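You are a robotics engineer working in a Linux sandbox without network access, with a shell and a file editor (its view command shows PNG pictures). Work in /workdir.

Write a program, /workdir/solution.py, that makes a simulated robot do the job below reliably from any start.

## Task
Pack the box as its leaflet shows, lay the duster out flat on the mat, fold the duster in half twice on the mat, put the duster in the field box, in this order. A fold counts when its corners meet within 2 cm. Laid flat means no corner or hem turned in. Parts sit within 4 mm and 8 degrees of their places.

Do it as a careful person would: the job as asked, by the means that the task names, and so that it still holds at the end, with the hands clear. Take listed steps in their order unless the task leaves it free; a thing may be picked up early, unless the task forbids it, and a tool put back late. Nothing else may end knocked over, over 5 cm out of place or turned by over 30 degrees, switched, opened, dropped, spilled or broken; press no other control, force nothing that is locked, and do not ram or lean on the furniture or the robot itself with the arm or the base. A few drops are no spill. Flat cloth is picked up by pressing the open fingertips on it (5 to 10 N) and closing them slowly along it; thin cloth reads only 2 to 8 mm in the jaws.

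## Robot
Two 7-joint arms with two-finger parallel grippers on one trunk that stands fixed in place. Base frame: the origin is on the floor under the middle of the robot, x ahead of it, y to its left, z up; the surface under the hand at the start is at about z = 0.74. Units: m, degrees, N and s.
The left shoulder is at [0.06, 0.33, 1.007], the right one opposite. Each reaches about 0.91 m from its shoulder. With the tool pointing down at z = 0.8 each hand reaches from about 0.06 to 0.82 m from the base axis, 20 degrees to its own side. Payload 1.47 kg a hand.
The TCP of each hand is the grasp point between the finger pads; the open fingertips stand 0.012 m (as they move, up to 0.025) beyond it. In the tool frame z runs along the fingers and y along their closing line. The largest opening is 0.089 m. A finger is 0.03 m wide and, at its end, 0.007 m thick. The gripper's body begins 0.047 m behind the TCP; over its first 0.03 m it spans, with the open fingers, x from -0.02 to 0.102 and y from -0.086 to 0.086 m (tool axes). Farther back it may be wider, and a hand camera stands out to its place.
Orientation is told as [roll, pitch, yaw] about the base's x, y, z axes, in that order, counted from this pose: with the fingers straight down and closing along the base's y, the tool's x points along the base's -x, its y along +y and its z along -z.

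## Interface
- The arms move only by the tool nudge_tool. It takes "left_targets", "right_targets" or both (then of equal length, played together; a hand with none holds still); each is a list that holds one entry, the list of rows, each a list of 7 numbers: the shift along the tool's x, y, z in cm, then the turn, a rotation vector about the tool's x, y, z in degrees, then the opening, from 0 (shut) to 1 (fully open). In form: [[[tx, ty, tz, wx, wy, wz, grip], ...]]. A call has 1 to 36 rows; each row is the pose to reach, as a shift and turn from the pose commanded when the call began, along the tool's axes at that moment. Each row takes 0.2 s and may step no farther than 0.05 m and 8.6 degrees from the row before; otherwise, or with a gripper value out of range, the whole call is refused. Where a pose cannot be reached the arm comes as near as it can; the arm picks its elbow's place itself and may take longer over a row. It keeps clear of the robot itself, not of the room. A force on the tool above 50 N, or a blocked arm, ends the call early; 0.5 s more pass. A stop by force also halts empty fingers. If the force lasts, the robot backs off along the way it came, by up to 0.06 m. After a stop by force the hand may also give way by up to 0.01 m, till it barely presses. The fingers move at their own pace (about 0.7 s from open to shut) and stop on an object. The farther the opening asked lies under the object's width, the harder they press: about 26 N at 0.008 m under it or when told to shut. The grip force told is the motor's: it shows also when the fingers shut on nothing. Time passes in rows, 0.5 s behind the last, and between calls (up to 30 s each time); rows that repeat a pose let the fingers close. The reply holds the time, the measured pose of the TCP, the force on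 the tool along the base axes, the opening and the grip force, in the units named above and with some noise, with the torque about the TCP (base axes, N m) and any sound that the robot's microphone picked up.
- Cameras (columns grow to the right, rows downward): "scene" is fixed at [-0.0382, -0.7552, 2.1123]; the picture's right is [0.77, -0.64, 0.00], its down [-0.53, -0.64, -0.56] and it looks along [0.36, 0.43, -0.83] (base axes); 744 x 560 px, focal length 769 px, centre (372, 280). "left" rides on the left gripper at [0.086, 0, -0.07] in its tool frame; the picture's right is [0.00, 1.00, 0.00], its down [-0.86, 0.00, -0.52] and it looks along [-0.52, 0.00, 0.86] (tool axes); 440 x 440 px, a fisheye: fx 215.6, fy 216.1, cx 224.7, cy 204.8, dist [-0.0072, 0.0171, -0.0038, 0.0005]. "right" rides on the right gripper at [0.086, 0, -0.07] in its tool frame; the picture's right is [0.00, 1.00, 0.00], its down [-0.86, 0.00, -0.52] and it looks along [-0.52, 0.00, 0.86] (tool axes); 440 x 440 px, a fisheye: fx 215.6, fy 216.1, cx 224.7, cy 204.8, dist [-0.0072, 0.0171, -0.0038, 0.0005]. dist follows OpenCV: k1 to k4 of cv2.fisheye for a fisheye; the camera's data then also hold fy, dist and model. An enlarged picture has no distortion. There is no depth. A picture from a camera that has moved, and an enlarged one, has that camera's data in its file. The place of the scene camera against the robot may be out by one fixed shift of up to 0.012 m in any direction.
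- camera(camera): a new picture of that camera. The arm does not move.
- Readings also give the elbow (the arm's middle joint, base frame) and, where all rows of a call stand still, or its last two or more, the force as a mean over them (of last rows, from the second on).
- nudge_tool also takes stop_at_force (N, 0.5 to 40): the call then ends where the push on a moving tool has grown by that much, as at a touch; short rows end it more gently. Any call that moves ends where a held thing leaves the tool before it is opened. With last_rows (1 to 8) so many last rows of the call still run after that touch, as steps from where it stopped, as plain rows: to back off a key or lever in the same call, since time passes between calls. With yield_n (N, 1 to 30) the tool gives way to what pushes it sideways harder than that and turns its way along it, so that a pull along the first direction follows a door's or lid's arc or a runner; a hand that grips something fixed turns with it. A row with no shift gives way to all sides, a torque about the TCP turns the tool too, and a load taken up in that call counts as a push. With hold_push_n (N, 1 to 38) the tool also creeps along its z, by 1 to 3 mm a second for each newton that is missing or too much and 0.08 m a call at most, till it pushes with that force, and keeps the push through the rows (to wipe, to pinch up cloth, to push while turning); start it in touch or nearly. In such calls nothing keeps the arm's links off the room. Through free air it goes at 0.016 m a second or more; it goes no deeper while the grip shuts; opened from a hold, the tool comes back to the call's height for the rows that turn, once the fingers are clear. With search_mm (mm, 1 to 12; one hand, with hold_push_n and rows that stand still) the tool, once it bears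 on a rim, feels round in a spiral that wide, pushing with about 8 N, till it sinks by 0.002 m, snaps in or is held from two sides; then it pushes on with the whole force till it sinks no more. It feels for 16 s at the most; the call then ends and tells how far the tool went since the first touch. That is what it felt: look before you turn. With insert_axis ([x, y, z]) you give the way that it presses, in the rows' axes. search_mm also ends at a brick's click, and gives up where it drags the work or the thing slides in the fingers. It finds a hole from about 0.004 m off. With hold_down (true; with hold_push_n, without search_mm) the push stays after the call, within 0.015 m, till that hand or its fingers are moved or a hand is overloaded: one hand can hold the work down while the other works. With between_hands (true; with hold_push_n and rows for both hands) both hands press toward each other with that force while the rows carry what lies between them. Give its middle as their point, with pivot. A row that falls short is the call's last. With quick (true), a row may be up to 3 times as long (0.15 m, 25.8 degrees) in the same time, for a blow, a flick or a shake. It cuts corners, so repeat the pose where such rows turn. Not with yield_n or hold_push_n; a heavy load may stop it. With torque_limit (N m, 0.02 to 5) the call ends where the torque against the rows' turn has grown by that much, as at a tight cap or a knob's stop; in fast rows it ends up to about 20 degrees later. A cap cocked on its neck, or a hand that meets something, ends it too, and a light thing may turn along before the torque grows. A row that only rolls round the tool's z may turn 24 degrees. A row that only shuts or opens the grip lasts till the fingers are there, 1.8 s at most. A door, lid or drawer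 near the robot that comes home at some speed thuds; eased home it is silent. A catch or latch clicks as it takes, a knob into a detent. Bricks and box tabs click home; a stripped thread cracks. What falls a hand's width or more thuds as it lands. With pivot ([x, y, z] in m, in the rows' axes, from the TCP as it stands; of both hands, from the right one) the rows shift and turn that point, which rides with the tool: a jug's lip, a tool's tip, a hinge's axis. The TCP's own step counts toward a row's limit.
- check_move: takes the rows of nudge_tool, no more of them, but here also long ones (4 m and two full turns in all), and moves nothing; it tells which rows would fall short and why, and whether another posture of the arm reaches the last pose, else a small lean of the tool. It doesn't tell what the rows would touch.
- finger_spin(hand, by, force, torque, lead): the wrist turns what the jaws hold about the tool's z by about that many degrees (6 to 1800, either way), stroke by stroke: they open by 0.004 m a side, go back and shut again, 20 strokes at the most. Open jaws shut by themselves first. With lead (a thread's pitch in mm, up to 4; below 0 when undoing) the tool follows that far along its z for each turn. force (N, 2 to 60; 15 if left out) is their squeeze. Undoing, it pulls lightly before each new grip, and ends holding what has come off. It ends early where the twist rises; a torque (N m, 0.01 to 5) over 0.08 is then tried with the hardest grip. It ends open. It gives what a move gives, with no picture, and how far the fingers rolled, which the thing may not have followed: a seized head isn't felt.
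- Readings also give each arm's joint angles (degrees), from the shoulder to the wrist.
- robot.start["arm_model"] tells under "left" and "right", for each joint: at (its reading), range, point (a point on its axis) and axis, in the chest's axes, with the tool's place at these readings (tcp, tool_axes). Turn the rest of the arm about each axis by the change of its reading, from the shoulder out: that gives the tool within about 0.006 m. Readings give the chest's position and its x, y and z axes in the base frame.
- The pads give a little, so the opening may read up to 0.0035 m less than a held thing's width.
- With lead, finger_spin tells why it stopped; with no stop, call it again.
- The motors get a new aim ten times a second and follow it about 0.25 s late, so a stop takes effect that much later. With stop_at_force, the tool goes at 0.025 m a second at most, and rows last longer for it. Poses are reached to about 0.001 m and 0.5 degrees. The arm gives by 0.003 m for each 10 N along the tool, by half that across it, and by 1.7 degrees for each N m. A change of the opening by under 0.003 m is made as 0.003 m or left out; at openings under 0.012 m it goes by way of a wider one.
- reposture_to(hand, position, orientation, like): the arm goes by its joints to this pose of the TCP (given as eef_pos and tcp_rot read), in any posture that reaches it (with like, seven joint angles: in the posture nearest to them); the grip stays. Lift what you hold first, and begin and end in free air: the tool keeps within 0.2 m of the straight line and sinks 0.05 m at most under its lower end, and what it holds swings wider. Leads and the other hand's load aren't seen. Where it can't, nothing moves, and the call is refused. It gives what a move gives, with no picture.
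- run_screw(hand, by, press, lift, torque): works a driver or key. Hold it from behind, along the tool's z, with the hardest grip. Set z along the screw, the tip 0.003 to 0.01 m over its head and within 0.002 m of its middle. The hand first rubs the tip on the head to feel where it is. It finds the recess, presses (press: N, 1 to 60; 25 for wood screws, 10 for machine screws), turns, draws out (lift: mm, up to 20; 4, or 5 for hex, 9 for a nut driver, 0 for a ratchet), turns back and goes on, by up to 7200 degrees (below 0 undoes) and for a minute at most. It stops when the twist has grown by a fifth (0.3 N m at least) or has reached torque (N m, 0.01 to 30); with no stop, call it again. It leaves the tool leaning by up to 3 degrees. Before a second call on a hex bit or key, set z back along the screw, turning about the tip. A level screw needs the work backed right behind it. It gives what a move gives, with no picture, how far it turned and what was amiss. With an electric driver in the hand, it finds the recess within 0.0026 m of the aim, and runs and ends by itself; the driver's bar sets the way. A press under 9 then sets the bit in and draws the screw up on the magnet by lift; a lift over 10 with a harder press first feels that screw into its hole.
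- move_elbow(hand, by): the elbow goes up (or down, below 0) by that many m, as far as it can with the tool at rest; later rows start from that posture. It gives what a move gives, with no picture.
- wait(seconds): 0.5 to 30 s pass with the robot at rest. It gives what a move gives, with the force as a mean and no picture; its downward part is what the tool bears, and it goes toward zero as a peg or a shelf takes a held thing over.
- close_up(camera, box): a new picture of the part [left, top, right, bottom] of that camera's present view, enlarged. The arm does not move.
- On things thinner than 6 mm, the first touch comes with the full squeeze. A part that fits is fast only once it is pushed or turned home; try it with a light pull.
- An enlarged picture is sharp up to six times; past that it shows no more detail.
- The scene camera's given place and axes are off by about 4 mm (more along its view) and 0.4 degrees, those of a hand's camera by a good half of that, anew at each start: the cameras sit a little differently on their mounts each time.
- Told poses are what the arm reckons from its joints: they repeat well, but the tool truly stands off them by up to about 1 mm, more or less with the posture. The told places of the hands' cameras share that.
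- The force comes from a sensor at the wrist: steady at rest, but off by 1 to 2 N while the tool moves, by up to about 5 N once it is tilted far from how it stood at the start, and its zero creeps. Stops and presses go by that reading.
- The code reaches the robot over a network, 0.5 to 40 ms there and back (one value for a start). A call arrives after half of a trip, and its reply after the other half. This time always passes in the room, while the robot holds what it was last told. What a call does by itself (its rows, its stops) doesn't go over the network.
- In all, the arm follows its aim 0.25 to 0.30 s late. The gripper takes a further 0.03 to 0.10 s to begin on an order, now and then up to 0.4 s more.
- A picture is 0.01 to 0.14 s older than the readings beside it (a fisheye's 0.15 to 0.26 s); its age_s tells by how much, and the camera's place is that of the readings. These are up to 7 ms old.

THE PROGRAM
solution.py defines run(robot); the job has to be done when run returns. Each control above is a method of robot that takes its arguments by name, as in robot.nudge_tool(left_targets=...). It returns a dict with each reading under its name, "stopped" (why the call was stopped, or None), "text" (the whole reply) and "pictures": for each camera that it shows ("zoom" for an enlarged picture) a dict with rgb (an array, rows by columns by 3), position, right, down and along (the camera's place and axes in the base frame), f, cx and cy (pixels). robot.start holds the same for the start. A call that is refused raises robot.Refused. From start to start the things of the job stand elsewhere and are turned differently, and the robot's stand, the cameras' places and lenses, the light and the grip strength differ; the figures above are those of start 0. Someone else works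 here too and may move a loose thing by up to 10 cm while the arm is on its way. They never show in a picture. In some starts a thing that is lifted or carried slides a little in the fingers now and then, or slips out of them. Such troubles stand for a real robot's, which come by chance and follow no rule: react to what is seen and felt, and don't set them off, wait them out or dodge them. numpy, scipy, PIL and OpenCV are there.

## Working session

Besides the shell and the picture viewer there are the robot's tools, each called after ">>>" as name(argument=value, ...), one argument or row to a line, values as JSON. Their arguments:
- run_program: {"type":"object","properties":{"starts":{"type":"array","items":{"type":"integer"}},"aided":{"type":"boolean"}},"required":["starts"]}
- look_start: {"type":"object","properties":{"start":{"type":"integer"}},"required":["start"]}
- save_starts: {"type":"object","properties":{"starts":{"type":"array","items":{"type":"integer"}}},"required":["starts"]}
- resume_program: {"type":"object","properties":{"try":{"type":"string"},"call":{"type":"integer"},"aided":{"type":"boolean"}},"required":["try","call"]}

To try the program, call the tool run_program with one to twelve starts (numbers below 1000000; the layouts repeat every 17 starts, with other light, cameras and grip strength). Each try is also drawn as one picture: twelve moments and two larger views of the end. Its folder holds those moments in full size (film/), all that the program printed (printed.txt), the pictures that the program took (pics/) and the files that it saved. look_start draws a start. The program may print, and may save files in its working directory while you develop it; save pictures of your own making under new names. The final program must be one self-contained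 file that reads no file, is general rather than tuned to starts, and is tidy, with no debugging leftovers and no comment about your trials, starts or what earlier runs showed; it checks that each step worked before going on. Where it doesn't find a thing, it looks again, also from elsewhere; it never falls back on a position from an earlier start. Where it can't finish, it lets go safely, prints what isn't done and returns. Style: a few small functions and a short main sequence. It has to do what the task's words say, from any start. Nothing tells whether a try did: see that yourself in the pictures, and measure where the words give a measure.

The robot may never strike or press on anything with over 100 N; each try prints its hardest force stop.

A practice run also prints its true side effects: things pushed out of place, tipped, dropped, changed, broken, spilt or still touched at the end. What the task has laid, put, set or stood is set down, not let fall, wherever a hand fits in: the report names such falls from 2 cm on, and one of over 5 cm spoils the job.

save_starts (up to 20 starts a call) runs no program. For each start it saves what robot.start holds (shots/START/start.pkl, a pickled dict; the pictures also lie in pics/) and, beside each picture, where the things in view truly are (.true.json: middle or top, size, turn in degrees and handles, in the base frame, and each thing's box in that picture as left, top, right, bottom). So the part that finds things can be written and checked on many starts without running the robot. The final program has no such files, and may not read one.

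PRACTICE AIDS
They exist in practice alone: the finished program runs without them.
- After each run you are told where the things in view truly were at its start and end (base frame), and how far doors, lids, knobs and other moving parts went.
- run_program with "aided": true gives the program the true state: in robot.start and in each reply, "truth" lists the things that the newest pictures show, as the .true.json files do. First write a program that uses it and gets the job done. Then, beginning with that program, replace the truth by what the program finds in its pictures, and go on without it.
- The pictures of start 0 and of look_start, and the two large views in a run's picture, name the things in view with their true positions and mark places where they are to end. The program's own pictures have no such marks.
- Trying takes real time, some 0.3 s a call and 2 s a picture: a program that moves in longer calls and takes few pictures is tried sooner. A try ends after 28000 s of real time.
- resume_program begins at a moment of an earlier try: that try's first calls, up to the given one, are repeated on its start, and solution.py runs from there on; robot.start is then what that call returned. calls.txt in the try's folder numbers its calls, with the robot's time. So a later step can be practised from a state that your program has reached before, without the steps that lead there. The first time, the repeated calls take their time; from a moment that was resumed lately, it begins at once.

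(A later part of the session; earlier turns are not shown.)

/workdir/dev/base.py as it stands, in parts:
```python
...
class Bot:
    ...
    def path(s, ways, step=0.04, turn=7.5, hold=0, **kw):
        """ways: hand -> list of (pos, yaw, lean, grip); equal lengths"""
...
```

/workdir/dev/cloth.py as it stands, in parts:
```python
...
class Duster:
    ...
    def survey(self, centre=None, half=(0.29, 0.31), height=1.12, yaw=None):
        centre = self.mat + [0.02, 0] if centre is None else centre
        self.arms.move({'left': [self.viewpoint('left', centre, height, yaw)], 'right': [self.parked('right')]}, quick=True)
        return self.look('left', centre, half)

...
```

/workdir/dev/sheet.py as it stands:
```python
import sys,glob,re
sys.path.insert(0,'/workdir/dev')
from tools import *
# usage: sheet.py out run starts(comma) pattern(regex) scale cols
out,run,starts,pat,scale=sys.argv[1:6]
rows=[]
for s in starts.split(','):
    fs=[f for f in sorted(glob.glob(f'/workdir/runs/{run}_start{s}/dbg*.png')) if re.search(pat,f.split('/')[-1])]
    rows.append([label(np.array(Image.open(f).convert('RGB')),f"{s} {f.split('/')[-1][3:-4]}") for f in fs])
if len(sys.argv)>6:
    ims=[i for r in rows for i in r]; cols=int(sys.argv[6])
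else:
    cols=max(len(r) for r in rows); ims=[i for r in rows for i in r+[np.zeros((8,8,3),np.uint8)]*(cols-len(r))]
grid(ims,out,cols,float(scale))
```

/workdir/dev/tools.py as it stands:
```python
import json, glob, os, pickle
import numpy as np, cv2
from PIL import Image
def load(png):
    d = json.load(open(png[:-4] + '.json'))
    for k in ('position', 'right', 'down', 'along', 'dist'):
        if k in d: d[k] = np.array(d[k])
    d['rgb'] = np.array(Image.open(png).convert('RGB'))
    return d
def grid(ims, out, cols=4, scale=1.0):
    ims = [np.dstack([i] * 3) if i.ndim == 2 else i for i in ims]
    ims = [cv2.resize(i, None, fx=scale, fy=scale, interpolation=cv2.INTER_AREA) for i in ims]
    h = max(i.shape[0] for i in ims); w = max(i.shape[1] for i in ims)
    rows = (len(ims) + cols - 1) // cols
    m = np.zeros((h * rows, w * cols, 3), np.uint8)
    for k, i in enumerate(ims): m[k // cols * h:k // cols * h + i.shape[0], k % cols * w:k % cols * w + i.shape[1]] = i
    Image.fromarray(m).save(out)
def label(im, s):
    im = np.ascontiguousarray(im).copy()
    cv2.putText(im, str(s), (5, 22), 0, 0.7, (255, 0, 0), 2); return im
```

>>> run_program(
  starts=[0,1,2,3,4,5,6,7,8,9,10,11],
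  aided=true,
)

```text
start 0: the program ran to its end; ended at 508 s after 237 calls; force stops 0; side effects: none; picture: runs/018_start0/film.png
truly, at the start (base frame, m): flight pack middle [0.559, -0.413, 0.795], turned 65.0 degrees; flight pack middle [0.641, -0.461, 0.795], turned 174.0 degrees; glue bottle middle [0.597, -0.539, 0.791], turned -156.0 degrees; propeller tube middle [0.635, -0.395, 0.807], turned -169.0 degrees; cell checker middle [0.542, -0.545, 0.778], turned 3.0 degrees; duster middle [0.694, 0.086, 0.761], its own corners [[0.65, 0.173, 0.741], [0.605, 0.092, 0.754], [0.756, -0.012, 0.8], [0.741, 0.162, 0.745]], 17% lying open; mat top [0.482, 0.024, 0.74], turned -90.0 degrees; field box top [0.343, -0.421, 0.746], turned -90.0 degrees; charging chart middle [0.243, -0.764, 0.873], turned 0.0 degrees; field box middle [0.375, -0.421, 0.763], turned -90.0 degrees
truly, at the end (base frame, m): flight pack middle [0.559, -0.413, 0.795], turned 65.0 degrees; flight pack middle [0.641, -0.461, 0.795], turned 174.0 degrees; glue bottle middle [0.597, -0.539, 0.791], turned -156.0 degrees; propeller tube middle [0.635, -0.395, 0.807], turned -169.0 degrees; cell checker middle [0.542, -0.545, 0.778], turned 3.0 degrees; duster middle [0.404, 0.027, 0.745], its own corners [[0.501, -0.133, 0.741], [0.263, -0.102, 0.741], [0.27, 0.172, 0.741], [0.528, 0.198, 0.741]], 74% lying open; mat top [0.482, 0.024, 0.74], turned -90.0 degrees; field box top [0.343, -0.421, 0.746], turned -90.0 degrees; folded teal t-shirt middle [0.376, 0.453, 0.75], turned -91.0 degrees; folded teal t-shirt middle [0.378, 0.461, 0.771], turned -89.0 degrees; field box middle [0.375, -0.421, 0.763], turned -90.0 degrees
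EXC <run_path>.Trouble: the duster does not lie flat

start 1: the program ran to its end; ended at 391 s after 195 calls; force stops 0; side effects: none; picture: runs/018_start1/film.png
truly, at the start (base frame, m): flight pack middle [0.572, -0.334, 0.795], turned -120.0 degrees; flight pack middle [0.675, -0.358, 0.795], turned 35.0 degrees; glue bottle middle [0.562, -0.432, 0.791], turned 102.0 degrees; propeller tube middle [0.646, -0.458, 0.807], turned 151.0 degrees; cell checker middle [0.619, -0.533, 0.778], turned 120.0 degrees; duster middle [0.592, 0.066, 0.761], its own corners [[0.542, 0.159, 0.741], [0.497, 0.099, 0.747], [0.696, -0.058, 0.741], [0.589, 0.12, 0.749]], 20% lying open; mat top [0.482, 0.024, 0.74], turned -90.0 degrees; field box top [0.343, -0.421, 0.746], turned -90.0 degrees; charging chart middle [0.243, -0.764, 0.873], turned 0.0 degrees; field box middle [0.375, -0.421, 0.763], turned -90.0 degrees
truly, at the end (base frame, m): flight pack middle [0.572, -0.334, 0.795], turned -120.0 degrees; flight pack middle [0.675, -0.358, 0.795], turned 35.0 degrees; glue bottle middle [0.562, -0.432, 0.791], turned 102.0 degrees; propeller tube middle [0.646, -0.458, 0.807], turned 151.0 degrees; cell checker middle [0.619, -0.533, 0.778], turned 120.0 degrees; duster middle [0.339, -0.399, 0.756], its own corners [[0.434, -0.356, 0.765], [0.341, -0.307, 0.796], [0.323, -0.266, 0.793], [0.435, -0.325, 0.75]], 29% lying open; mat top [0.482, 0.024, 0.74], turned -90.0 degrees; field box top [0.343, -0.421, 0.746], turned -90.0 degrees; field box middle [0.375, -0.421, 0.763], turned -90.0 degrees; folded teal t-shirt middle [0.378, 0.461, 0.771], turned -89.0 degrees; folded teal t-shirt middle [0.376, 0.453, 0.75], turned -91.0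 degrees; charging chart middle [0.243, -0.764, 0.873], turned 0.0 degrees

start 2: the program ran to its end; ended at 374 s after 185 calls; force stops 7, the hardest at 70 N; side effects: none; picture: runs/018_start2/film.png
truly, at the start (base frame, m): flight pack middle [0.556, -0.217, 0.795], turned -31.0 degrees; flight pack middle [0.603, -0.375, 0.795], turned -69.0 degrees; glue bottle middle [0.565, -0.317, 0.791], turned 136.0 degrees; propeller tube middle [0.665, -0.21, 0.807], turned 82.0 degrees; cell checker middle [0.558, -0.449, 0.778], turned 124.0 degrees; duster middle [0.619, 0.193, 0.762], its own corners [[0.566, 0.287, 0.741], [0.531, 0.225, 0.753], [0.707, 0.058, 0.744], [0.609, 0.256, 0.763]], 20% lying open; mat top [0.482, 0.124, 0.74], turned -90.0 degrees; field box top [0.343, -0.321, 0.746], turned -90.0 degrees; charging chart middle [0.243, -0.664, 0.873], turned 0.0 degrees; field box middle [0.375, -0.321, 0.763], turned -90.0 degrees
truly, at the end (base frame, m): flight pack middle [0.589, -0.212, 0.795], turned -9.0 degrees; flight pack middle [0.603, -0.375, 0.795], turned -69.0 degrees; glue bottle middle [0.575, -0.317, 0.791], turned 135.0 degrees; propeller tube middle [0.665, -0.21, 0.807], turned 82.0 degrees; cell checker middle [0.558, -0.449, 0.778], turned 124.0 degrees; duster middle [0.44, -0.063, 0.766], its own corners [[0.407, -0.08, 0.741], [0.37, -0.037, 0.742], [0.463, -0.138, 0.747], [0.478, -0.171, 0.747]], 18% lying open; mat top [0.482, 0.124, 0.74], turned -90.0 degrees; field box top [0.402, -0.234, 0.746], turned -98.0 degrees; folded teal t-shirt middle [0.378, 0.561, 0.771], turned -89.0 degrees; field box middle [0.433, -0.238, 0.763], turned -98.0 degrees; folded teal t-shirt middle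 [0.376, 0.553, 0.75], turned -91.0 degrees
EXC <run_path>.Trouble: the duster does not lie flat

start 3: the program ran to its end; ended at 774 s after 371 calls; force stops 0; side effects: none; picture: runs/018_start3/film.png
truly, at the start (base frame, m): flight pack middle [0.554, -0.442, 0.795], turned -119.0 degrees; flight pack middle [0.633, -0.552, 0.795], turned -25.0 degrees; glue bottle middle [0.626, -0.492, 0.791], turned 41.0 degrees; propeller tube middle [0.604, -0.364, 0.807], turned 176.0 degrees; cell checker middle [0.622, -0.287, 0.778], turned -72.0 degrees; duster middle [0.666, 0.005, 0.762], its own corners [[0.605, 0.087, 0.741], [0.569, 0.022, 0.747], [0.776, -0.113, 0.746], [0.716, 0.078, 0.741]], 19% lying open; mat top [0.482, 0.024, 0.74], turned -90.0 degrees; field box top [0.344, -0.421, 0.746], turned -90.0 degrees; charging chart middle [0.243, -0.764, 0.873], turned 0.0 degrees; field box middle [0.375, -0.421, 0.763], turned -90.0 degrees; folded teal t-shirt middle [0.378, 0.461, 0.771], turned -89.0 degrees
truly, at the end (base frame, m): flight pack middle [0.554, -0.442, 0.795], turned -119.0 degrees; flight pack middle [0.633, -0.552, 0.795], turned -25.0 degrees; glue bottle middle [0.626, -0.492, 0.791], turned 41.0 degrees; propeller tube middle [0.604, -0.364, 0.807], turned 176.0 degrees; cell checker middle [0.622, -0.287, 0.778], turned -72.0 degrees; duster middle [0.444, 0.091, 0.747], its own corners [[0.631, 0.098, 0.741], [0.593, 0.073, 0.741], [0.318, -0.051, 0.741], [0.308, -0.01, 0.751]], 43% lying open; mat top [0.482, 0.024, 0.74], turned -90.0 degrees; field box top [0.344, -0.421, 0.746], turned -90.0 degrees; folded teal t-shirt middle [0.378, 0.461, 0.771], turned -89.0 degrees; folded teal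 t-shirt middle [0.376, 0.453, 0.75], turned -91.0 degrees; laundry tub middle [0.872, 0.104, 0.782], turned -90.0 degrees; teal t-shirt middle [0.881, 0.114, 0.779], its own corners (two of the hem, then the upper outer ends) [[0.8, 0.119, 0.746], [0.876, 0.137, 0.745], [0.897, 0.016, 0.745], [0.82, 0.187, 0.747]], the middle of its top edge [0.973, 0.062, 0.746], 17% lying open; field box middle [0.375, -0.421, 0.763], turned -90.0 degrees
EXC <run_path>.Trouble: the pinch does not take both layers

start 4: the program ran to its end; ended at 596 s after 266 calls; force stops 0; side effects: none; picture: runs/018_start4/film.png
truly, at the start (base frame, m): flight pack middle [0.573, -0.399, 0.795], turned -76.0 degrees; flight pack middle [0.629, -0.392, 0.795], turned -90.0 degrees; glue bottle middle [0.649, -0.498, 0.791], turned 60.0 degrees; propeller tube middle [0.657, -0.307, 0.807], turned -171.0 degrees; cell checker middle [0.582, -0.488, 0.778], turned 131.0 degrees; duster middle [0.688, 0.021, 0.763], its own corners [[0.624, 0.107, 0.741], [0.597, 0.017, 0.748], [0.799, -0.068, 0.741], [0.64, 0.078, 0.784]], 18% lying open; mat top [0.482, 0.024, 0.74], turned -90.0 degrees; field box top [0.343, -0.421, 0.746], turned -90.0 degrees; field box middle [0.375, -0.421, 0.763], turned -90.0 degrees; field box leaflet middle [0.861, -0.318, 0.873], turned -95.0 degrees; teal t-shirt middle [0.881, 0.114, 0.779], its own corners (two of the hem, then the upper outer ends) [[0.8, 0.119, 0.746], [0.876, 0.137, 0.745], [0.897, 0.015, 0.745], [0.82, 0.187, 0.747]], the middle of its top edge [0.973, 0.061, 0.746], 17% lying open; laundry tub middle [0.872, 0.104, 0.782], turned -90.0 degrees; folded teal t-shirt middle [0.378, 0.461, 0.771], turned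 -89.0 degrees; folded teal t-shirt middle [0.376, 0.453, 0.75], turned -91.0 degrees
truly, at the end (base frame, m): flight pack middle [0.573, -0.399, 0.795], turned -76.0 degrees; flight pack middle [0.629, -0.392, 0.795], turned -90.0 degrees; glue bottle middle [0.649, -0.498, 0.791], turned 60.0 degrees; propeller tube middle [0.657, -0.307, 0.807], turned -171.0 degrees; cell checker middle [0.582, -0.488, 0.778], turned 131.0 degrees; duster middle [0.415, 0.039, 0.744], its own corners [[0.269, -0.159, 0.747], [0.524, -0.15, 0.751], [0.548, 0.238, 0.746], [0.286, 0.194, 0.754]], 82% lying open; mat top [0.482, 0.024, 0.74], turned -90.0 degrees; field box top [0.343, -0.421, 0.746], turned -90.0 degrees; folded teal t-shirt middle [0.376, 0.453, 0.75], turned -91.0 degrees; folded teal t-shirt middle [0.378, 0.461, 0.771], turned -89.0 degrees; field box middle [0.375, -0.421, 0.763], turned -90.0 degrees
EXC <run_path>.Trouble: the duster does not lie flat

start 5: the program ran to its end; ended at 925 s after 425 calls; force stops 0; side effects: none; picture: runs/018_start5/film.png
truly, at the start (base frame, m): flight pack middle [0.581, -0.298, 0.795], turned -87.0 degrees; flight pack middle [0.652, -0.301, 0.795], turned -133.0 degrees; glue bottle middle [0.556, -0.403, 0.791], turned -24.0 degrees; propeller tube middle [0.652, -0.373, 0.807], turned -107.0 degrees; cell checker middle [0.589, -0.534, 0.778], turned 133.0 degrees; duster middle [0.691, 0.079, 0.762], its own corners [[0.655, 0.162, 0.741], [0.601, 0.102, 0.741], [0.737, -0.06, 0.741], [0.664, 0.11, 0.79]], 17% lying open; mat top [0.482, 0.024, 0.74], turned -90.0 degrees; field box top [0.343, -0.421, 0.746], turned -90.0 degrees; field box middle [0.375, -0.421, 0.763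], turned -90.0 degrees; field box leaflet middle [0.847, -0.354, 0.873], turned -98.0 degrees
truly, at the end (base frame, m): flight pack middle [0.581, -0.298, 0.795], turned -87.0 degrees; flight pack middle [0.652, -0.301, 0.795], turned -133.0 degrees; glue bottle middle [0.556, -0.403, 0.791], turned -24.0 degrees; propeller tube middle [0.652, -0.373, 0.807], turned -107.0 degrees; cell checker middle [0.589, -0.534, 0.778], turned 133.0 degrees; duster middle [0.347, 0.043, 0.749], its own corners [[0.247, -0.194, 0.744], [0.424, -0.006, 0.741], [0.484, 0.192, 0.741], [0.447, 0.102, 0.741]], 36% lying open; mat top [0.482, 0.024, 0.74], turned -90.0 degrees; field box top [0.343, -0.421, 0.746], turned -90.0 degrees; field box middle [0.375, -0.421, 0.763], turned -90.0 degrees; folded teal t-shirt middle [0.378, 0.461, 0.771], turned -89.0 degrees; folded teal t-shirt middle [0.376, 0.453, 0.75], turned -91.0 degrees; laundry tub middle [0.872, 0.104, 0.782], turned -90.0 degrees; teal t-shirt middle [0.881, 0.114, 0.779], its own corners (two of the hem, then the upper outer ends) [[0.8, 0.119, 0.746], [0.876, 0.137, 0.745], [0.897, 0.015, 0.745], [0.82, 0.187, 0.747]], the middle of its top edge [0.973, 0.061, 0.746], 17% lying open
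EXC <run_path>.Trouble: the duster does not lie flat

start 6: the program ran to its end; ended at 322 s after 149 calls; force stops 0; side effects: none; picture: runs/018_start6/film.png
truly, at the start (base frame, m): flight pack middle [0.563, -0.31, 0.795], turned 49.0 degrees; flight pack middle [0.556, -0.393, 0.795], turned 65.0 degrees; glue bottle middle [0.686, -0.542, 0.791], turned -160.0 degrees; propeller tube middle [0.649, -0.461, 0.807], turned 117.0 degrees; cell checker middle [0.677, -0.316, 0.778], turned -128.0 degrees; duster middle [0.652, 0.01, 0.763], its own corners [[0.598, 0.089, 0.741], [0.559, 0.022, 0.747], [0.758, -0.084, 0.763], [0.623, 0.066, 0.781]], 18% lying open; mat top [0.482, 0.024, 0.74], turned -90.0 degrees; field box top [0.343, -0.421, 0.746], turned -90.0 degrees; charging chart middle [0.243, -0.764, 0.873], turned 0.0 degrees; field box middle [0.375, -0.421, 0.763], turned -90.0 degrees
truly, at the end (base frame, m): flight pack middle [0.563, -0.31, 0.795], turned 49.0 degrees; flight pack middle [0.556, -0.393, 0.795], turned 65.0 degrees; glue bottle middle [0.686, -0.542, 0.791], turned -160.0 degrees; propeller tube middle [0.649, -0.461, 0.807], turned 117.0 degrees; cell checker middle [0.677, -0.316, 0.778], turned -128.0 degrees; duster middle [0.497, 0.044, 0.744], its own corners [[0.631, 0.162, 0.742], [0.392, 0.183, 0.741], [0.347, -0.104, 0.741], [0.626, -0.133, 0.741]], 84% lying open; mat top [0.482, 0.024, 0.74], turned -90.0 degrees; field box top [0.343, -0.421, 0.746], turned -90.0 degrees; folded teal t-shirt middle [0.378, 0.461, 0.771], turned -89.0 degrees; field box middle [0.375, -0.421, 0.763], turned -90.0 degrees; folded teal t-shirt middle [0.376, 0.453, 0.75], turned -91.0 degrees
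EXC <run_path>.Trouble: the duster does not lie flat

start 7: the program ran to its end; ended at 658 s after 309 calls; force stops 0; side effects: none; picture: runs/018_start7/film.png
truly, at the start (base frame, m): flight pack middle [0.472, -0.585, 0.795], turned -90.0 degrees; flight pack middle [0.597, -0.318, 0.795], turned 163.0 degrees; glue bottle middle [0.671, -0.346, 0.791], turned 14.0 degrees; propeller tube middle [0.554, -0.459, 0.807], turned 107.0 degrees; cell checker middle [0.664, -0.404, 0.778], turned 81.0 degrees; duster middle [0.58, 0.056, 0.76], its own corners [[0.527, 0.15, 0.741], [0.481, 0.082, 0.748], [0.683, -0.082, 0.741], [0.572, 0.126, 0.747]], 20% lying open; mat top [0.482, 0.024, 0.74], turned -90.0 degrees; field box top [0.343, -0.421, 0.746], turned -90.0 degrees; charging chart middle [0.243, -0.764, 0.873], turned 0.0 degrees; field box middle [0.375, -0.421, 0.763], turned -90.0 degrees
truly, at the end (base frame, m): flight pack middle [0.472, -0.585, 0.795], turned -90.0 degrees; flight pack middle [0.597, -0.318, 0.795], turned 163.0 degrees; glue bottle middle [0.671, -0.346, 0.791], turned 14.0 degrees; propeller tube middle [0.554, -0.459, 0.807], turned 107.0 degrees; cell checker middle [0.664, -0.404, 0.778], turned 81.0 degrees; duster middle [0.394, 0.064, 0.746], its own corners [[0.245, -0.133, 0.747], [0.525, -0.12, 0.755], [0.526, 0.276, 0.748], [0.282, 0.222, 0.765]], 82% lying open; mat top [0.482, 0.024, 0.74], turned -90.0 degrees; field box top [0.343, -0.421, 0.746], turned -90.0 degrees; folded teal t-shirt middle [0.376, 0.453, 0.75], turned -91.0 degrees; folded teal t-shirt middle [0.378, 0.461, 0.771], turned -89.0 degrees; field box middle [0.375, -0.421, 0.763], turned -90.0 degrees
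EXC <run_path>.Trouble: the duster does not lie flat

start 8: the program ran to its end; ended at 698 s after 315 calls; force stops 6, the hardest at 64 N; side effects: none; picture: runs/018_start8/film.png
truly, at the start (base frame, m): flight pack middle [0.686, -0.327, 0.795], turned -131.0 degrees; flight pack middle [0.547, -0.287, 0.795], turned 8.0 degrees; glue bottle middle [0.567, -0.233, 0.791], turned 123.0 degrees; propeller tube middle [0.64, -0.191, 0.807], turned -92.0 degrees; cell checker middle [0.679, -0.441, 0.778], turned 87.0 degrees; duster middle [0.673, 0.103, 0.763], its own corners [[0.62, 0.199, 0.741], [0.57, 0.119, 0.751], [0.777, 0.001, 0.741], [0.668, 0.119, 0.791]], 17% lying open; mat top [0.482, 0.124, 0.74], turned -90.0 degrees; field box top [0.343, -0.321, 0.746], turned -90.0 degrees; charging chart middle [0.243, -0.664, 0.873], turned 0.0 degrees; teal t-shirt middle [0.881, 0.214, 0.779], its own corners (two of the hem, then the upper outer ends) [[0.8, 0.219, 0.746], [0.876, 0.237, 0.745], [0.897, 0.115, 0.745], [0.82, 0.287, 0.747]], the middle of its top edge [0.973, 0.161, 0.746], 17% lying open; laundry tub middle [0.872, 0.204, 0.782], turned -90.0 degrees; field box middle [0.375, -0.321, 0.763], turned -90.0 degrees; folded teal t-shirt middle [0.378, 0.561, 0.771], turned -89.0 degrees; folded teal t-shirt middle [0.376, 0.553, 0.75], turned -91.0 degrees; carton of clevises middle [0.937, 0.216, 1.224], turned -93.0 degrees; carton of hinges middle [0.937, 0.305, 1.239], turned -91.0 degrees
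truly, at the end (base frame, m): flight pack middle [0.686, -0.327, 0.795], turned -131.0 degrees; flight pack middle [0.6, -0.283, 0.795], turned 1.0 degrees; glue bottle middle [0.604, -0.23, 0.791], turned 79.0 degrees; propeller tube middle [0.66, -0.194, 0.758], turned -90.0 degrees; cell checker middle [0.679, -0.441, 0.778], turned 87.0 degrees; duster middle [0.563, 0.099, 0.747], its own corners [[0.659, -0.143, 0.741], [0.632, 0.115, 0.742], [0.439, 0.285, 0.745], [0.674, 0.236, 0.753]], 46% lying open; mat top [0.482, 0.124, 0.74], turned -90.0 degrees; field box top [0.356, -0.17, 0.746], turned -95.0 degrees; field box leaflet middle [0.844, -0.215, 0.873], turned -88.0 degrees; laundry tub middle [0.872, 0.204, 0.782], turned -90.0 degrees; teal t-shirt middle [0.881, 0.214, 0.779], its own corners (two of the hem, then the upper outer ends) [[0.8, 0.219, 0.746], [0.876, 0.237, 0.745], [0.897, 0.115, 0.745], [0.82, 0.287, 0.747]], the middle of its top edge [0.973, 0.161, 0.746], 17% lying open; field box middle [0.388, -0.172, 0.763], turned -95.0 degrees; folded teal t-shirt middle [0.378, 0.561, 0.771], turned -89.0 degrees; folded teal t-shirt middle [0.376, 0.553, 0.75], turned -91.0 degrees
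EXC <run_path>.Trouble: the duster does not lie flat

start 9: the program ran to its end; ended at 293 s after 143 calls; force stops 0; side effects: none; picture: runs/018_start9/film.png
truly, at the start (base frame, m): flight pack middle [0.635, -0.551, 0.795], turned 59.0 degrees; flight pack middle [0.504, -0.59, 0.795], turned -6.0 degrees; glue bottle middle [0.565, -0.504, 0.791], turned -115.0 degrees; propeller tube middle [0.555, -0.348, 0.807], turned 18.0 degrees; cell checker middle [0.601, -0.406, 0.778], turned 90.0 degrees; duster middle [0.575, 0.004, 0.76], its own corners [[0.536, 0.104, 0.741], [0.478, 0.043, 0.741], [0.647, -0.127, 0.741], [0.701, 0.019, 0.741]], 22% lying open; mat top [0.482, 0.024, 0.74], turned -90.0 degrees; field box top [0.343, -0.421, 0.746], turned -90.0 degrees; charging chart middle [0.243, -0.764, 0.873], turned 0.0 degrees; field box middle [0.375, -0.421, 0.763], turned -90.0 degrees
truly, at the end (base frame, m): flight pack middle [0.635, -0.551, 0.795], turned 59.0 degrees; flight pack middle [0.504, -0.59, 0.795], turned -6.0 degrees; glue bottle middle [0.565, -0.504, 0.791], turned -115.0 degrees; propeller tube middle [0.555, -0.348, 0.807], turned 18.0 degrees; cell checker middle [0.601, -0.406, 0.778], turned 90.0 degrees; duster middle [0.345, -0.412, 0.752], its own corners [[0.362, -0.314, 0.785], [0.425, -0.341, 0.758], [0.437, -0.324, 0.758], [0.351, -0.31, 0.775]], 28% lying open; mat top [0.482, 0.024, 0.74], turned -90.0 degrees; field box top [0.343, -0.421, 0.746], turned -90.0 degrees; field box middle [0.375, -0.421, 0.763], turned -90.0 degrees; folded teal t-shirt middle [0.378, 0.461, 0.771], turned -89.0 degrees; folded teal t-shirt middle [0.376, 0.453, 0.75], turned -91.0 degrees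; charging chart middle [0.243, -0.764, 0.873], turned 0.0 degrees

start 10: the program ran to its end; ended at 511 s after 246 calls; force stops 0; side effects: none; picture: runs/018_start10/film.png
truly, at the start (base frame, m): flight pack middle [0.562, -0.365, 0.795], turned 36.0 degrees; flight pack middle [0.653, -0.39, 0.795], turned -30.0 degrees; glue bottle middle [0.546, -0.492, 0.791], turned 172.0 degrees; propeller tube middle [0.584, -0.287, 0.807], turned -164.0 degrees; cell checker middle [0.676, -0.285, 0.778], turned 1.0 degrees; duster middle [0.607, 0.083, 0.761], its own corners [[0.535, 0.173, 0.741], [0.513, 0.097, 0.752], [0.699, -0.016, 0.741], [0.605, 0.16, 0.762]], 20% lying open; mat top [0.482, 0.074, 0.74], turned -90.0 degrees; field box top [0.343, -0.371, 0.746], turned -90.0 degrees; field box middle [0.375, -0.371, 0.763], turned -90.0 degrees; field box leaflet middle [0.858, -0.288, 0.873], turned -93.0 degrees
truly, at the end (base frame, m): flight pack middle [0.562, -0.365, 0.795], turned 36.0 degrees; flight pack middle [0.653, -0.39, 0.795], turned -30.0 degrees; glue bottle middle [0.546, -0.492, 0.791], turned 172.0 degrees; propeller tube middle [0.584, -0.287, 0.807], turned -164.0 degrees; cell checker middle [0.676, -0.285, 0.778], turned 1.0 degrees; duster middle [0.504, 0.027, 0.745], its own corners [[0.664, 0.218, 0.743], [0.361, 0.21, 0.741], [0.426, -0.134, 0.753], [0.629, -0.128, 0.741]], 81% lying open; mat top [0.482, 0.074, 0.74], turned -90.0 degrees; field box top [0.343, -0.371, 0.746], turned -90.0 degrees; laundry tub middle [0.872, 0.154, 0.782], turned -90.0 degrees; teal t-shirt middle [0.881, 0.164, 0.779], its own corners (two of the hem, then the upper outer ends) [[0.8, 0.169, 0.746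], [0.876, 0.187, 0.745], [0.897, 0.065, 0.745], [0.82, 0.237, 0.747]], the middle of its top edge [0.973, 0.111, 0.746], 17% lying open; field box leaflet middle [0.858, -0.288, 0.873], turned -93.0 degrees; field box middle [0.375, -0.371, 0.763], turned -90.0 degrees; folded teal t-shirt middle [0.378, 0.511, 0.771], turned -89.0 degrees; folded teal t-shirt middle [0.376, 0.503, 0.75], turned -91.0 degrees
EXC <run_path>.Trouble: the duster does not lie flat

start 11: the program ran to its end; ended at 535 s after 238 calls; force stops 0; side effects: none; picture: runs/018_start11/film.png
truly, at the start (base frame, m): flight pack middle [0.565, -0.413, 0.795], turned 140.0 degrees; flight pack middle [0.63, -0.5, 0.795], turned -115.0 degrees; glue bottle middle [0.603, -0.306, 0.791], turned 177.0 degrees; propeller tube middle [0.642, -0.443, 0.807], turned 72.0 degrees; cell checker middle [0.551, -0.535, 0.778], turned -132.0 degrees; duster middle [0.612, 0.044, 0.761], its own corners [[0.545, 0.13, 0.741], [0.513, 0.06, 0.741], [0.718, -0.068, 0.751], [0.62, 0.104, 0.741]], 19% lying open; mat top [0.482, 0.024, 0.74], turned -90.0 degrees; field box top [0.343, -0.421, 0.746], turned -90.0 degrees; charging chart middle [0.243, -0.764, 0.873], turned 0.0 degrees; field box middle [0.375, -0.421, 0.763], turned -90.0 degrees
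truly, at the end (base frame, m): flight pack middle [0.565, -0.413, 0.795], turned 140.0 degrees; flight pack middle [0.63, -0.5, 0.795], turned -115.0 degrees; glue bottle middle [0.603, -0.306, 0.791], turned 177.0 degrees; propeller tube middle [0.642, -0.443, 0.807], turned 72.0 degrees; cell checker middle [0.551, -0.535, 0.778], turned -132.0 degrees; duster middle [0.531, 0.035, 0.747], its own corners [[0.653, 0.248, 0.752], [0.44, 0.183, 0.741], [0.452, -0.117, 0.741], [0.673, -0.131, 0.744]], 73% lying open; mat top [0.482, 0.024, 0.74], turned -90.0 degrees; field box top [0.343, -0.421, 0.746], turned -90.0 degrees; teal t-shirt middle [0.881, 0.114, 0.779], its own corners (two of the hem, then the upper outer ends) [[0.8, 0.119, 0.746], [0.876, 0.137, 0.745], [0.897, 0.015, 0.745], [0.82, 0.187, 0.747]], the middle of its top edge [0.973, 0.061, 0.746], 17% lying open; laundry tub middle [0.872, 0.104, 0.782], turned -90.0 degrees; field box leaflet middle [0.822, -0.302, 0.873], turned -88.0 degrees; folded teal t-shirt middle [0.378, 0.461, 0.771], turned -89.0 degrees; folded teal t-shirt middle [0.376, 0.453, 0.75], turned -91.0 degrees; field box middle [0.375, -0.421, 0.763], turned -90.0 degrees
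EXC <run_path>.Trouble: the duster does not lie flat
```

```bash
cd /workdir; for s in 0 1 2 3 4 5 6 7 8 9 10 11; do echo "== $s: $(grep -E '^(FLAT|TROUBLE|STAGE|hang|widths)' runs/018_start$s/log.txt | sed -E "s/widths //; s/'left': /L/; s/'right': /R/; s/0\.00([0-9]+)/\1/g; s/FLAT\? ([0-9.]+) .*/\n   F\1/; s/hang (0\.[0-9]{2}).*/h\1/; s/TROUBLE/!!/; s/[{}]//g" | tr '\n' ' ' | sed 's/   F/\n F/g')"; done | cut -c1-260
```

```text
== 0:  
 F0.203 L47 h0.36 R27 h0.41 L4 h0.42 R35 h0.37 L4 !! the duster slipped  
 F0.307 L25 h0.31 R25 h0.49 L25 R25  
 F0.839 L25, R25  
 F0.937 L27, R27  
 F0.97 L25, R35  
 F0.917 L27, R35  
 F0.842 L0.0107 h0.50 R25 L45  
 F0.857 L27, R27  
 F0.804 L4, R0.0 
== 1:  
 F0.186 L51 h0.32 R31 h0.45 L0.0119 R24  
 F0.853 L24, R24  
 F0.95 L24, R27  
 F0.892 L37, R24  
 F0.893 L37, R82  
 F0.861 L31, R27  
 F0.851 L88, R27  
 F0.892 L24, R37  
 F0.908 STAGE flat L27, R44 STAGE fold1 [0.402 0.158] L31, R0.0112 STAGE fold2 [0.207 0.164] R24 STAGE stowed 
== 2:  
 F0.192 L43 h0.37 R99 h0.47 L35 !! a hand was stopped on its way  
 F0.559 !! no side shows  
 F0.559 !! no side shows  
 F0.556 R32 !! the duster is not seen hanging  
 F0.176 L99 h0.48 R29 !! a hand was stopped on its way  
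 F0.413 L55 h0.20 R23 h0.44 L35 !! a hand was stopped on its way  
 F0.385 L0.0113 h0.41 R43 h0.38 L43 !! a hand was stopped on its way  
 F0.293 R29 !! the duster is not seen hanging  
 F0.191 R0.0 !! the pinch does not take 
== 3:  
 F0.188 L49 h0.31 R32 h0.43 L27 R32  
 F0.872 L27, R27  
 F0.89 L24, R19  
 F0.802 L24 h0.23 R19 h0.32 L32 h0.33 R27 h0.51 L27 R35  
 F0.912 L24, R24  
 F0.885 L27, R27  
 F0.814 L41 h0.39 R0.01 h0.45 L35 R24  
 F0.336 L43 h0.23 R32 h0.38 L43 h0.49 R27 L0.0108  
 F0.904 STAGE flat L24, R27 STAGE fold1 [0.407 0.161] L41, R24 L51, R27 L35, R24 
== 4:  
 F0.174 L64 h0.25 R27 h0.45 L24 R0.0104  
 F0.847 !! no side shows  
 F0.855 L27, R24  
 F0.811 R24 h0.22 L32 h0.46 R24 L24  
 F0.464 L27 h0.48 R32 L8  
 F0.495 L32 h0.23 R36 h0.42 L32 h0.43 R4 L24  
 F0.863 L0.0104, R84  
 F0.891 L24, R24  
 F0.887 L32, R27 
== 5:  
 F0.175 L24 h0.45 R36 h0.50 L29 R29  
 F0.479 R43 h0.21 L41 h0.39 R0.0 R31 h0.35 L77 h0.38 R36 !! the duster slipped  
 F0.199 R96 h0.35 L41 h0.44 R29 !! the duster slipped  
 F0.284 R29 h0.29 L31 h0.45 R29 !! no third corner shows  
 F0.403 L43 h0.50 R29 L24  
 F0.348 L41 h0.21 R48 h0.46 L41 !! no third corner shows  
 F0.407 R36 h0.47 L48 !! no third corner shows  
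 F0.379 L29 h0.23 R55 h0.42 L41 h0.43 R36 L24  
 F0.364 R0.0115 h0.47 L36 !! no third corner shows 
== 6:  
 F0.183 L49 h0.31 R35 h0.44 L41 R0.0105  
 F0.826 L19, R24  
 F0.897 L27, R27  
 F0.864 L32, R27  
 F0.912 L35, R24  
 F0.889 L27, R24  
 F0.853 L0.0105, R27  
 F0.864 L24, R89  
 F0.845 !! no side shows 
== 7:  
 F0.183 L41 h0.35 R41 h0.40 L61 h0.43 R48 L24  
 F0.325 R41 !! the duster is not seen hanging  
 F0.158 L54 h0.37 R44 h0.45 L48 R24  
 F0.777 R27 !! the duster is not seen hanging  
 F0.183 R41 h0.38 L51 h0.41 R37 h0.40 L85 h0.43 R27 L2  
 F0.369 L44 !! the duster is not seen hanging  
 F0.174 L54 h0.36 R48 h0.49 L44 R27  
 F0.739 !! no side shows  
 F0.753 L24, R44 
== 8:  
 F0.172 L48 h0.38 R35 h0.45 L32 !! a hand was stopped on its way  
 F0.435 R35 !! the duster is not seen hanging  
 F0.28 L32 h0.46 R35 h0.46 L38 R19  
 F0.858 L29, R61 !! a hand was stopped on its way  
 F0.301 L48 h0.32 R29 h0.44 L0.0115 !! a hand was stopped on its way  
 F0.434 R19 h0.34 L32 h0.32 R0.0102 h0.36 L38 h0.47 R45 !! a hand was stopped on its way  
 F0.338 !! a hand was stopped on its way  
 F0.337 R45 h0.25 L32 h0.46 R32 L26  
 F0.439 L32 h0.47 R45 L29 
== 9:  
 F0.201 R41 h0.44 L24 h0.47 R27 L41  
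 F0.916 L27, R24  
 F0.899 L19, R24  
 F0.95 L24, R27  
 F0.902 STAGE flat L27, R24 STAGE fold1 [0.403 0.158] L24, R0.0108 STAGE fold2 [0.213 0.172] R24 STAGE stowed 
== 10:  
 F0.187 L45 h0.40 R4 h0.47 L4 R35  
 F0.787 !! no side shows  
 F0.786 !! no side shows  
 F0.786 L25 h0.22 R35 h0.51 L32 R25  
 F0.423 R4 h0.46 L4 h0.41 R0.012 h0.37 L35 h0.43 R75 L35  
 F0.828 L2, R32  
 F0.852 L25, R27  
 F0.899 L25, R0.0  
 F0.88 L27, R32 
== 11:  
 F0.18 L44 h0.37 R32 h0.49 L27 R24  
 F0.897 L32, R27  
 F0.894 L27, R32  
 F0.921 L24, R24  
 F0.816 L24, R0.0  
 F0.815 L27, R36  
 F0.834 R32 h0.44 L32 h0.47 R44 L24  
 F0.363 L8 !! the duster is not seen hanging  
 F0.154 L48 h0.28 R48 h0.46 L48 R4 
```

```bash
cd /workdir; python3 dev/sheet.py tmp/m.png 018 0,4,6,7 'heap|W|hem|corners|flat' 0.27 10
```

```text
(no output)
```

View /workdir/tmp/m.png

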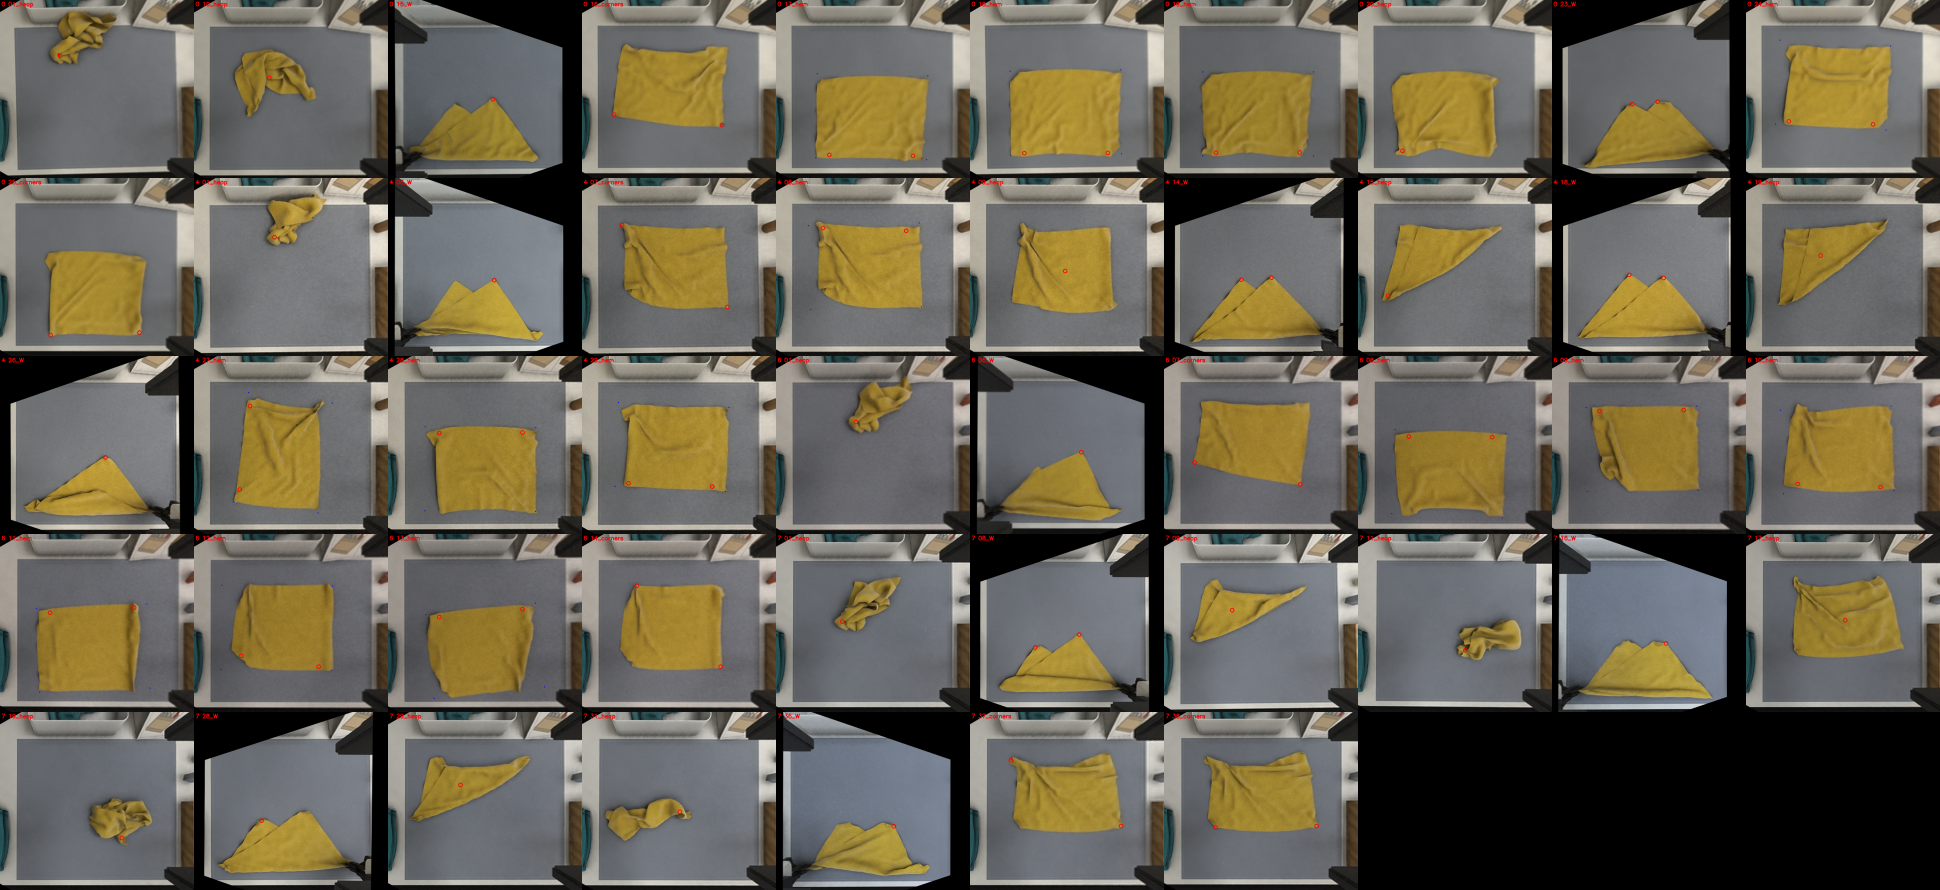

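```bash
cd /workdir; python3 dev/sheet.py tmp/m.png 018 9,1 'hem|corners|flat|measure|end' 0.42 7; grep -nE 'short|NOTE' runs/018_start2/log.txt | cut -c1-250 | head -12
```

```text
45:  NOTE ["stopped in row 12 (left hand): the force on the tool changed by as much as was asked; the commanded pose now lies on the row's line, as far along as t"]
46:short {'left': (array([  0.645,   0.292,   1.029, 270.   ,  -0.1  ,  -0.5  ,   0.   ]), array([  0.645,   0.308,   1.029, 270.   ,   0.   ,  -0.   ,   0.   ])), 'right': (array([  0.644,  -0.185,   1.029, 270.1  ,  -0.2  ,   0.1  ,   0.   ]), arra
49:  NOTE ['stops so far: 1, the hardest at 70 N', 'stopped in row 21 (right hand): the force on the tool passed its limit at 70 N (the readings are from after the stop); the commanded pose is now the m']
50:short {'left': (array([  0.318,   0.29 ,   0.79 , 270.1  ,  -0.101,   0.3  ,   0.   ]), array([  0.275,   0.288,   0.769, 270.   ,   0.   ,   0.   ,   0.   ])), 'right': (array([  0.33 ,  -0.173,   0.811, 270.513,   1.608,  -0.886,   0.   ]), arra
53:  NOTE ['stops so far: 2, the hardest at 70 N', 'stopped in row 2 (right hand): the force on the tool passed its limit at 50 N (the readings are from after the stop); the commanded pose is now the me']
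54:short {'left': (array([  0.331,   0.283,   0.79 , 270.2  ,   0.099,   0.2  ,   0.   ]), array([  0.45 ,   0.194,   0.784, 270.1  ,   0.   ,   0.   ,   0.   ])), 'right': (array([  0.342,  -0.165,   0.811, 270.101,   1.4  ,  -0.098,   0.   ]), arra
56:  NOTE ['stops so far: 2, the hardest at 70 N']
58:  NOTE ['stops so far: 2, the hardest at 70 N']
60:  NOTE ['stops so far: 2, the hardest at 70 N']
65:  NOTE ['stops so far: 2, the hardest at 70 N']
67:  NOTE ['stops so far: 2, the hardest at 70 N']
69:  NOTE ['stops so far: 2, the hardest at 70 N']
```

View /workdir/tmp/m.png

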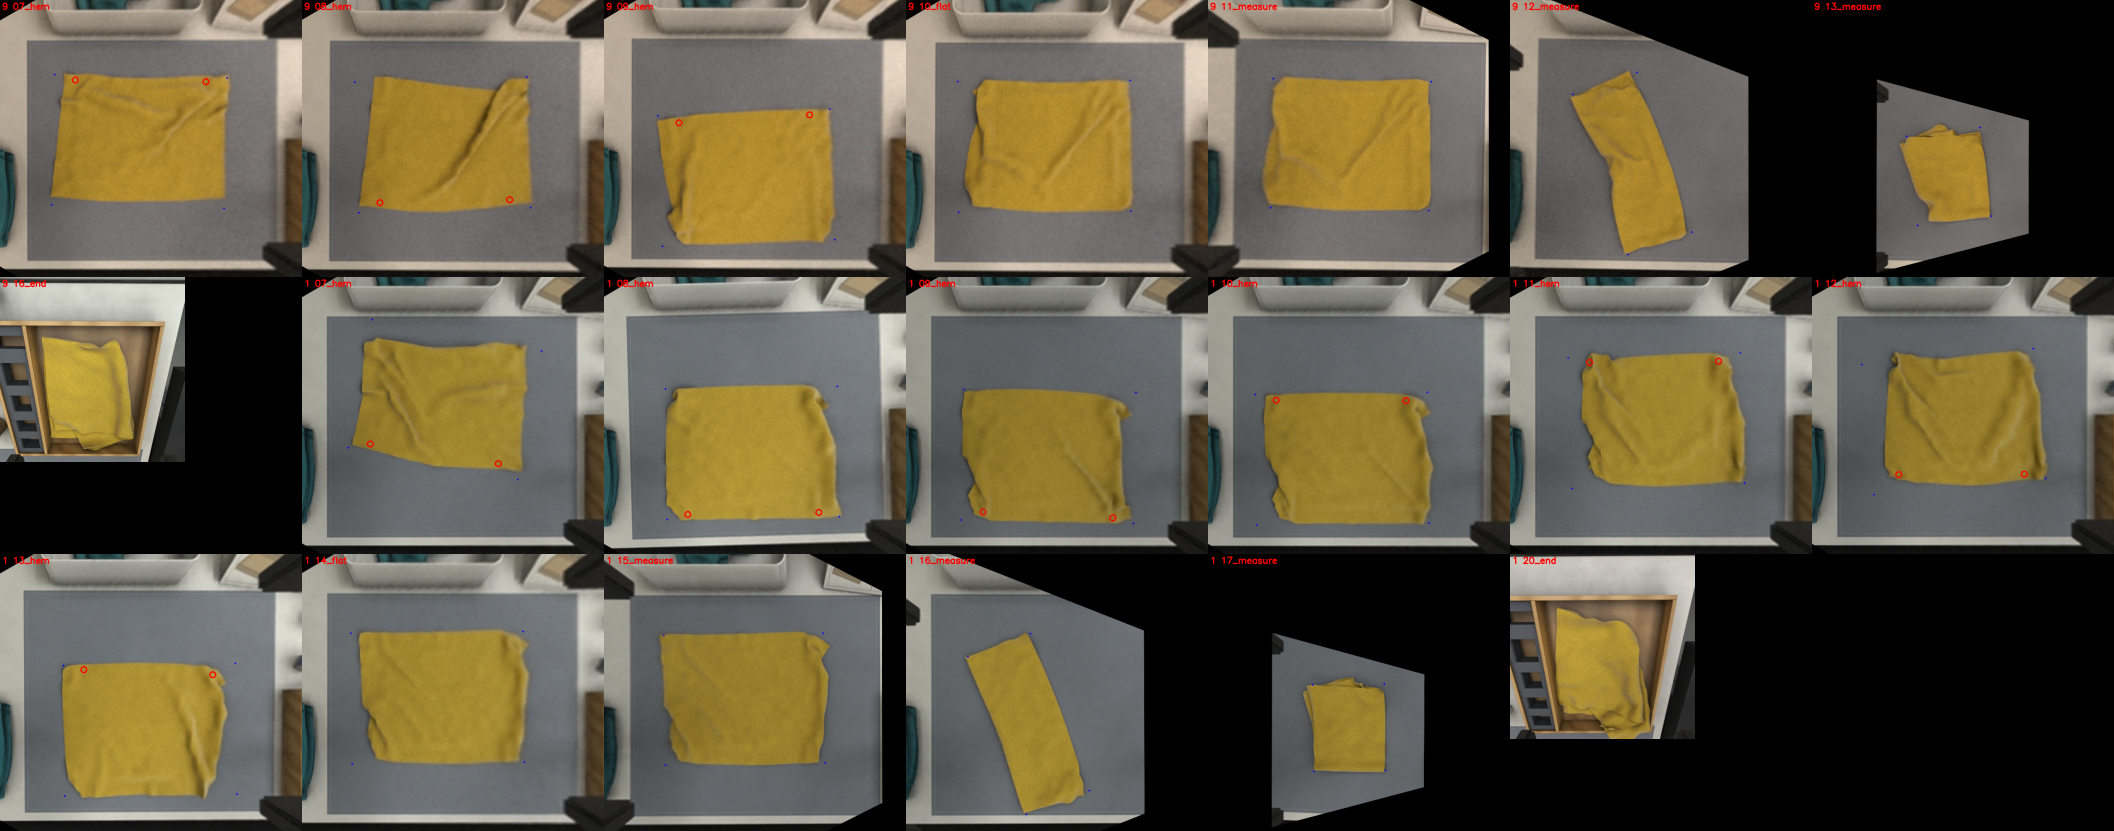

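```bash
cd /workdir; python3 - <<'E'
import sys; sys.path.insert(0,'dev')
from tools import *
fs=sorted(glob.glob('runs/008_start4/dbg*.png'))
ims=[label(cv2.resize(np.array(Image.open(f).convert('RGB')),(300,300)),f[5:8]+f[21:-4]) for f in fs]
fs=sorted(glob.glob('runs/012_start4/dbg*.png'))
ims+=[label(cv2.resize(np.array(Image.open(f).convert('RGB')),(300,300)),f[5:8]+f[21:-4]) for f in fs]
grid(ims,'tmp/m.png',6)
E
sed -n '/^def run/,/^_run/p' runs/012_start4/solution.py | tail -32
```

```text
    arms = Arms(robot)
    d = Duster(arms, [0.482, 0.024]); d.mid = 0.04
    far = {'left': [0.653, 0.243], 'right': [0.641, -0.159]}
    arms.move({h: [pose([0.52, far[h][1], 0.84], 180, grip=1)] for h in HANDS}, quick=True)
    for k in range(2):
        for h in HANDS: spot(arms, h, far[h], 'far', 0.04)
        if k == 0: robot.wait(seconds=30)
    C = {'left': np.array([0.344, 0.239]), 'right': np.array([0.338, -0.164])}
    head = {'left': -45, 'right': 45}; inset = {'left': 0.03, 'right': 0.022}
    low = {h: pose([*(C[h] + unit(head[h]) * inset[h]), 0.768], 180 + head[h], grip=0.45) for h in HANDS}
    arms.move({h: [q + 0.08 * UP] for h, q in low.items()}, quick=True)
    pinch(arms, low)
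    for h in HANDS: jaws(arms, h, 'shut')
    base = {h: arms.pos(h) for h in HANDS}
    way = lambda pts: {h: [arms.but(h, base[h] + p) for p in pts] for h in HANDS}
    arms.move(way([(0.05, 0, 0.12), (0.27, 0, 0.32)]), step=0.04)
    arms.move(way([(0.25, 0, 0.28), (-0.01, 0, 0.025), (-0.06, 0, 0.003)]), step=0.03)
    for h in HANDS: jaws(arms, h, 'laid')
    arms.send({h: [arms.but(h)] * 4 + [arms.but(h, arms.pos(h) + [0, 0, 0.0002 * (i % 2)], grip=v) for i, v in enumerate(np.linspace(0, 0.55, 9)[1:])] for h in HANDS}, hold_push_n=6)
    arms.move({h: [arms.but(h, arms.pos(h) + [0, 0, 0.03])] for h in HANDS})
    for h in HANDS: jaws(arms, h, 'off', 0.06)
    o = d.survey('left'); show('all', draw(o)[150:650, 100:650])


_run = run
def run(robot):
    try:
        _run(robot)
    except Exception:
        import traceback
        note(traceback.format_exc())
        print('EXC', traceback.format_exc().strip().split('\n')[-1][:100])
```

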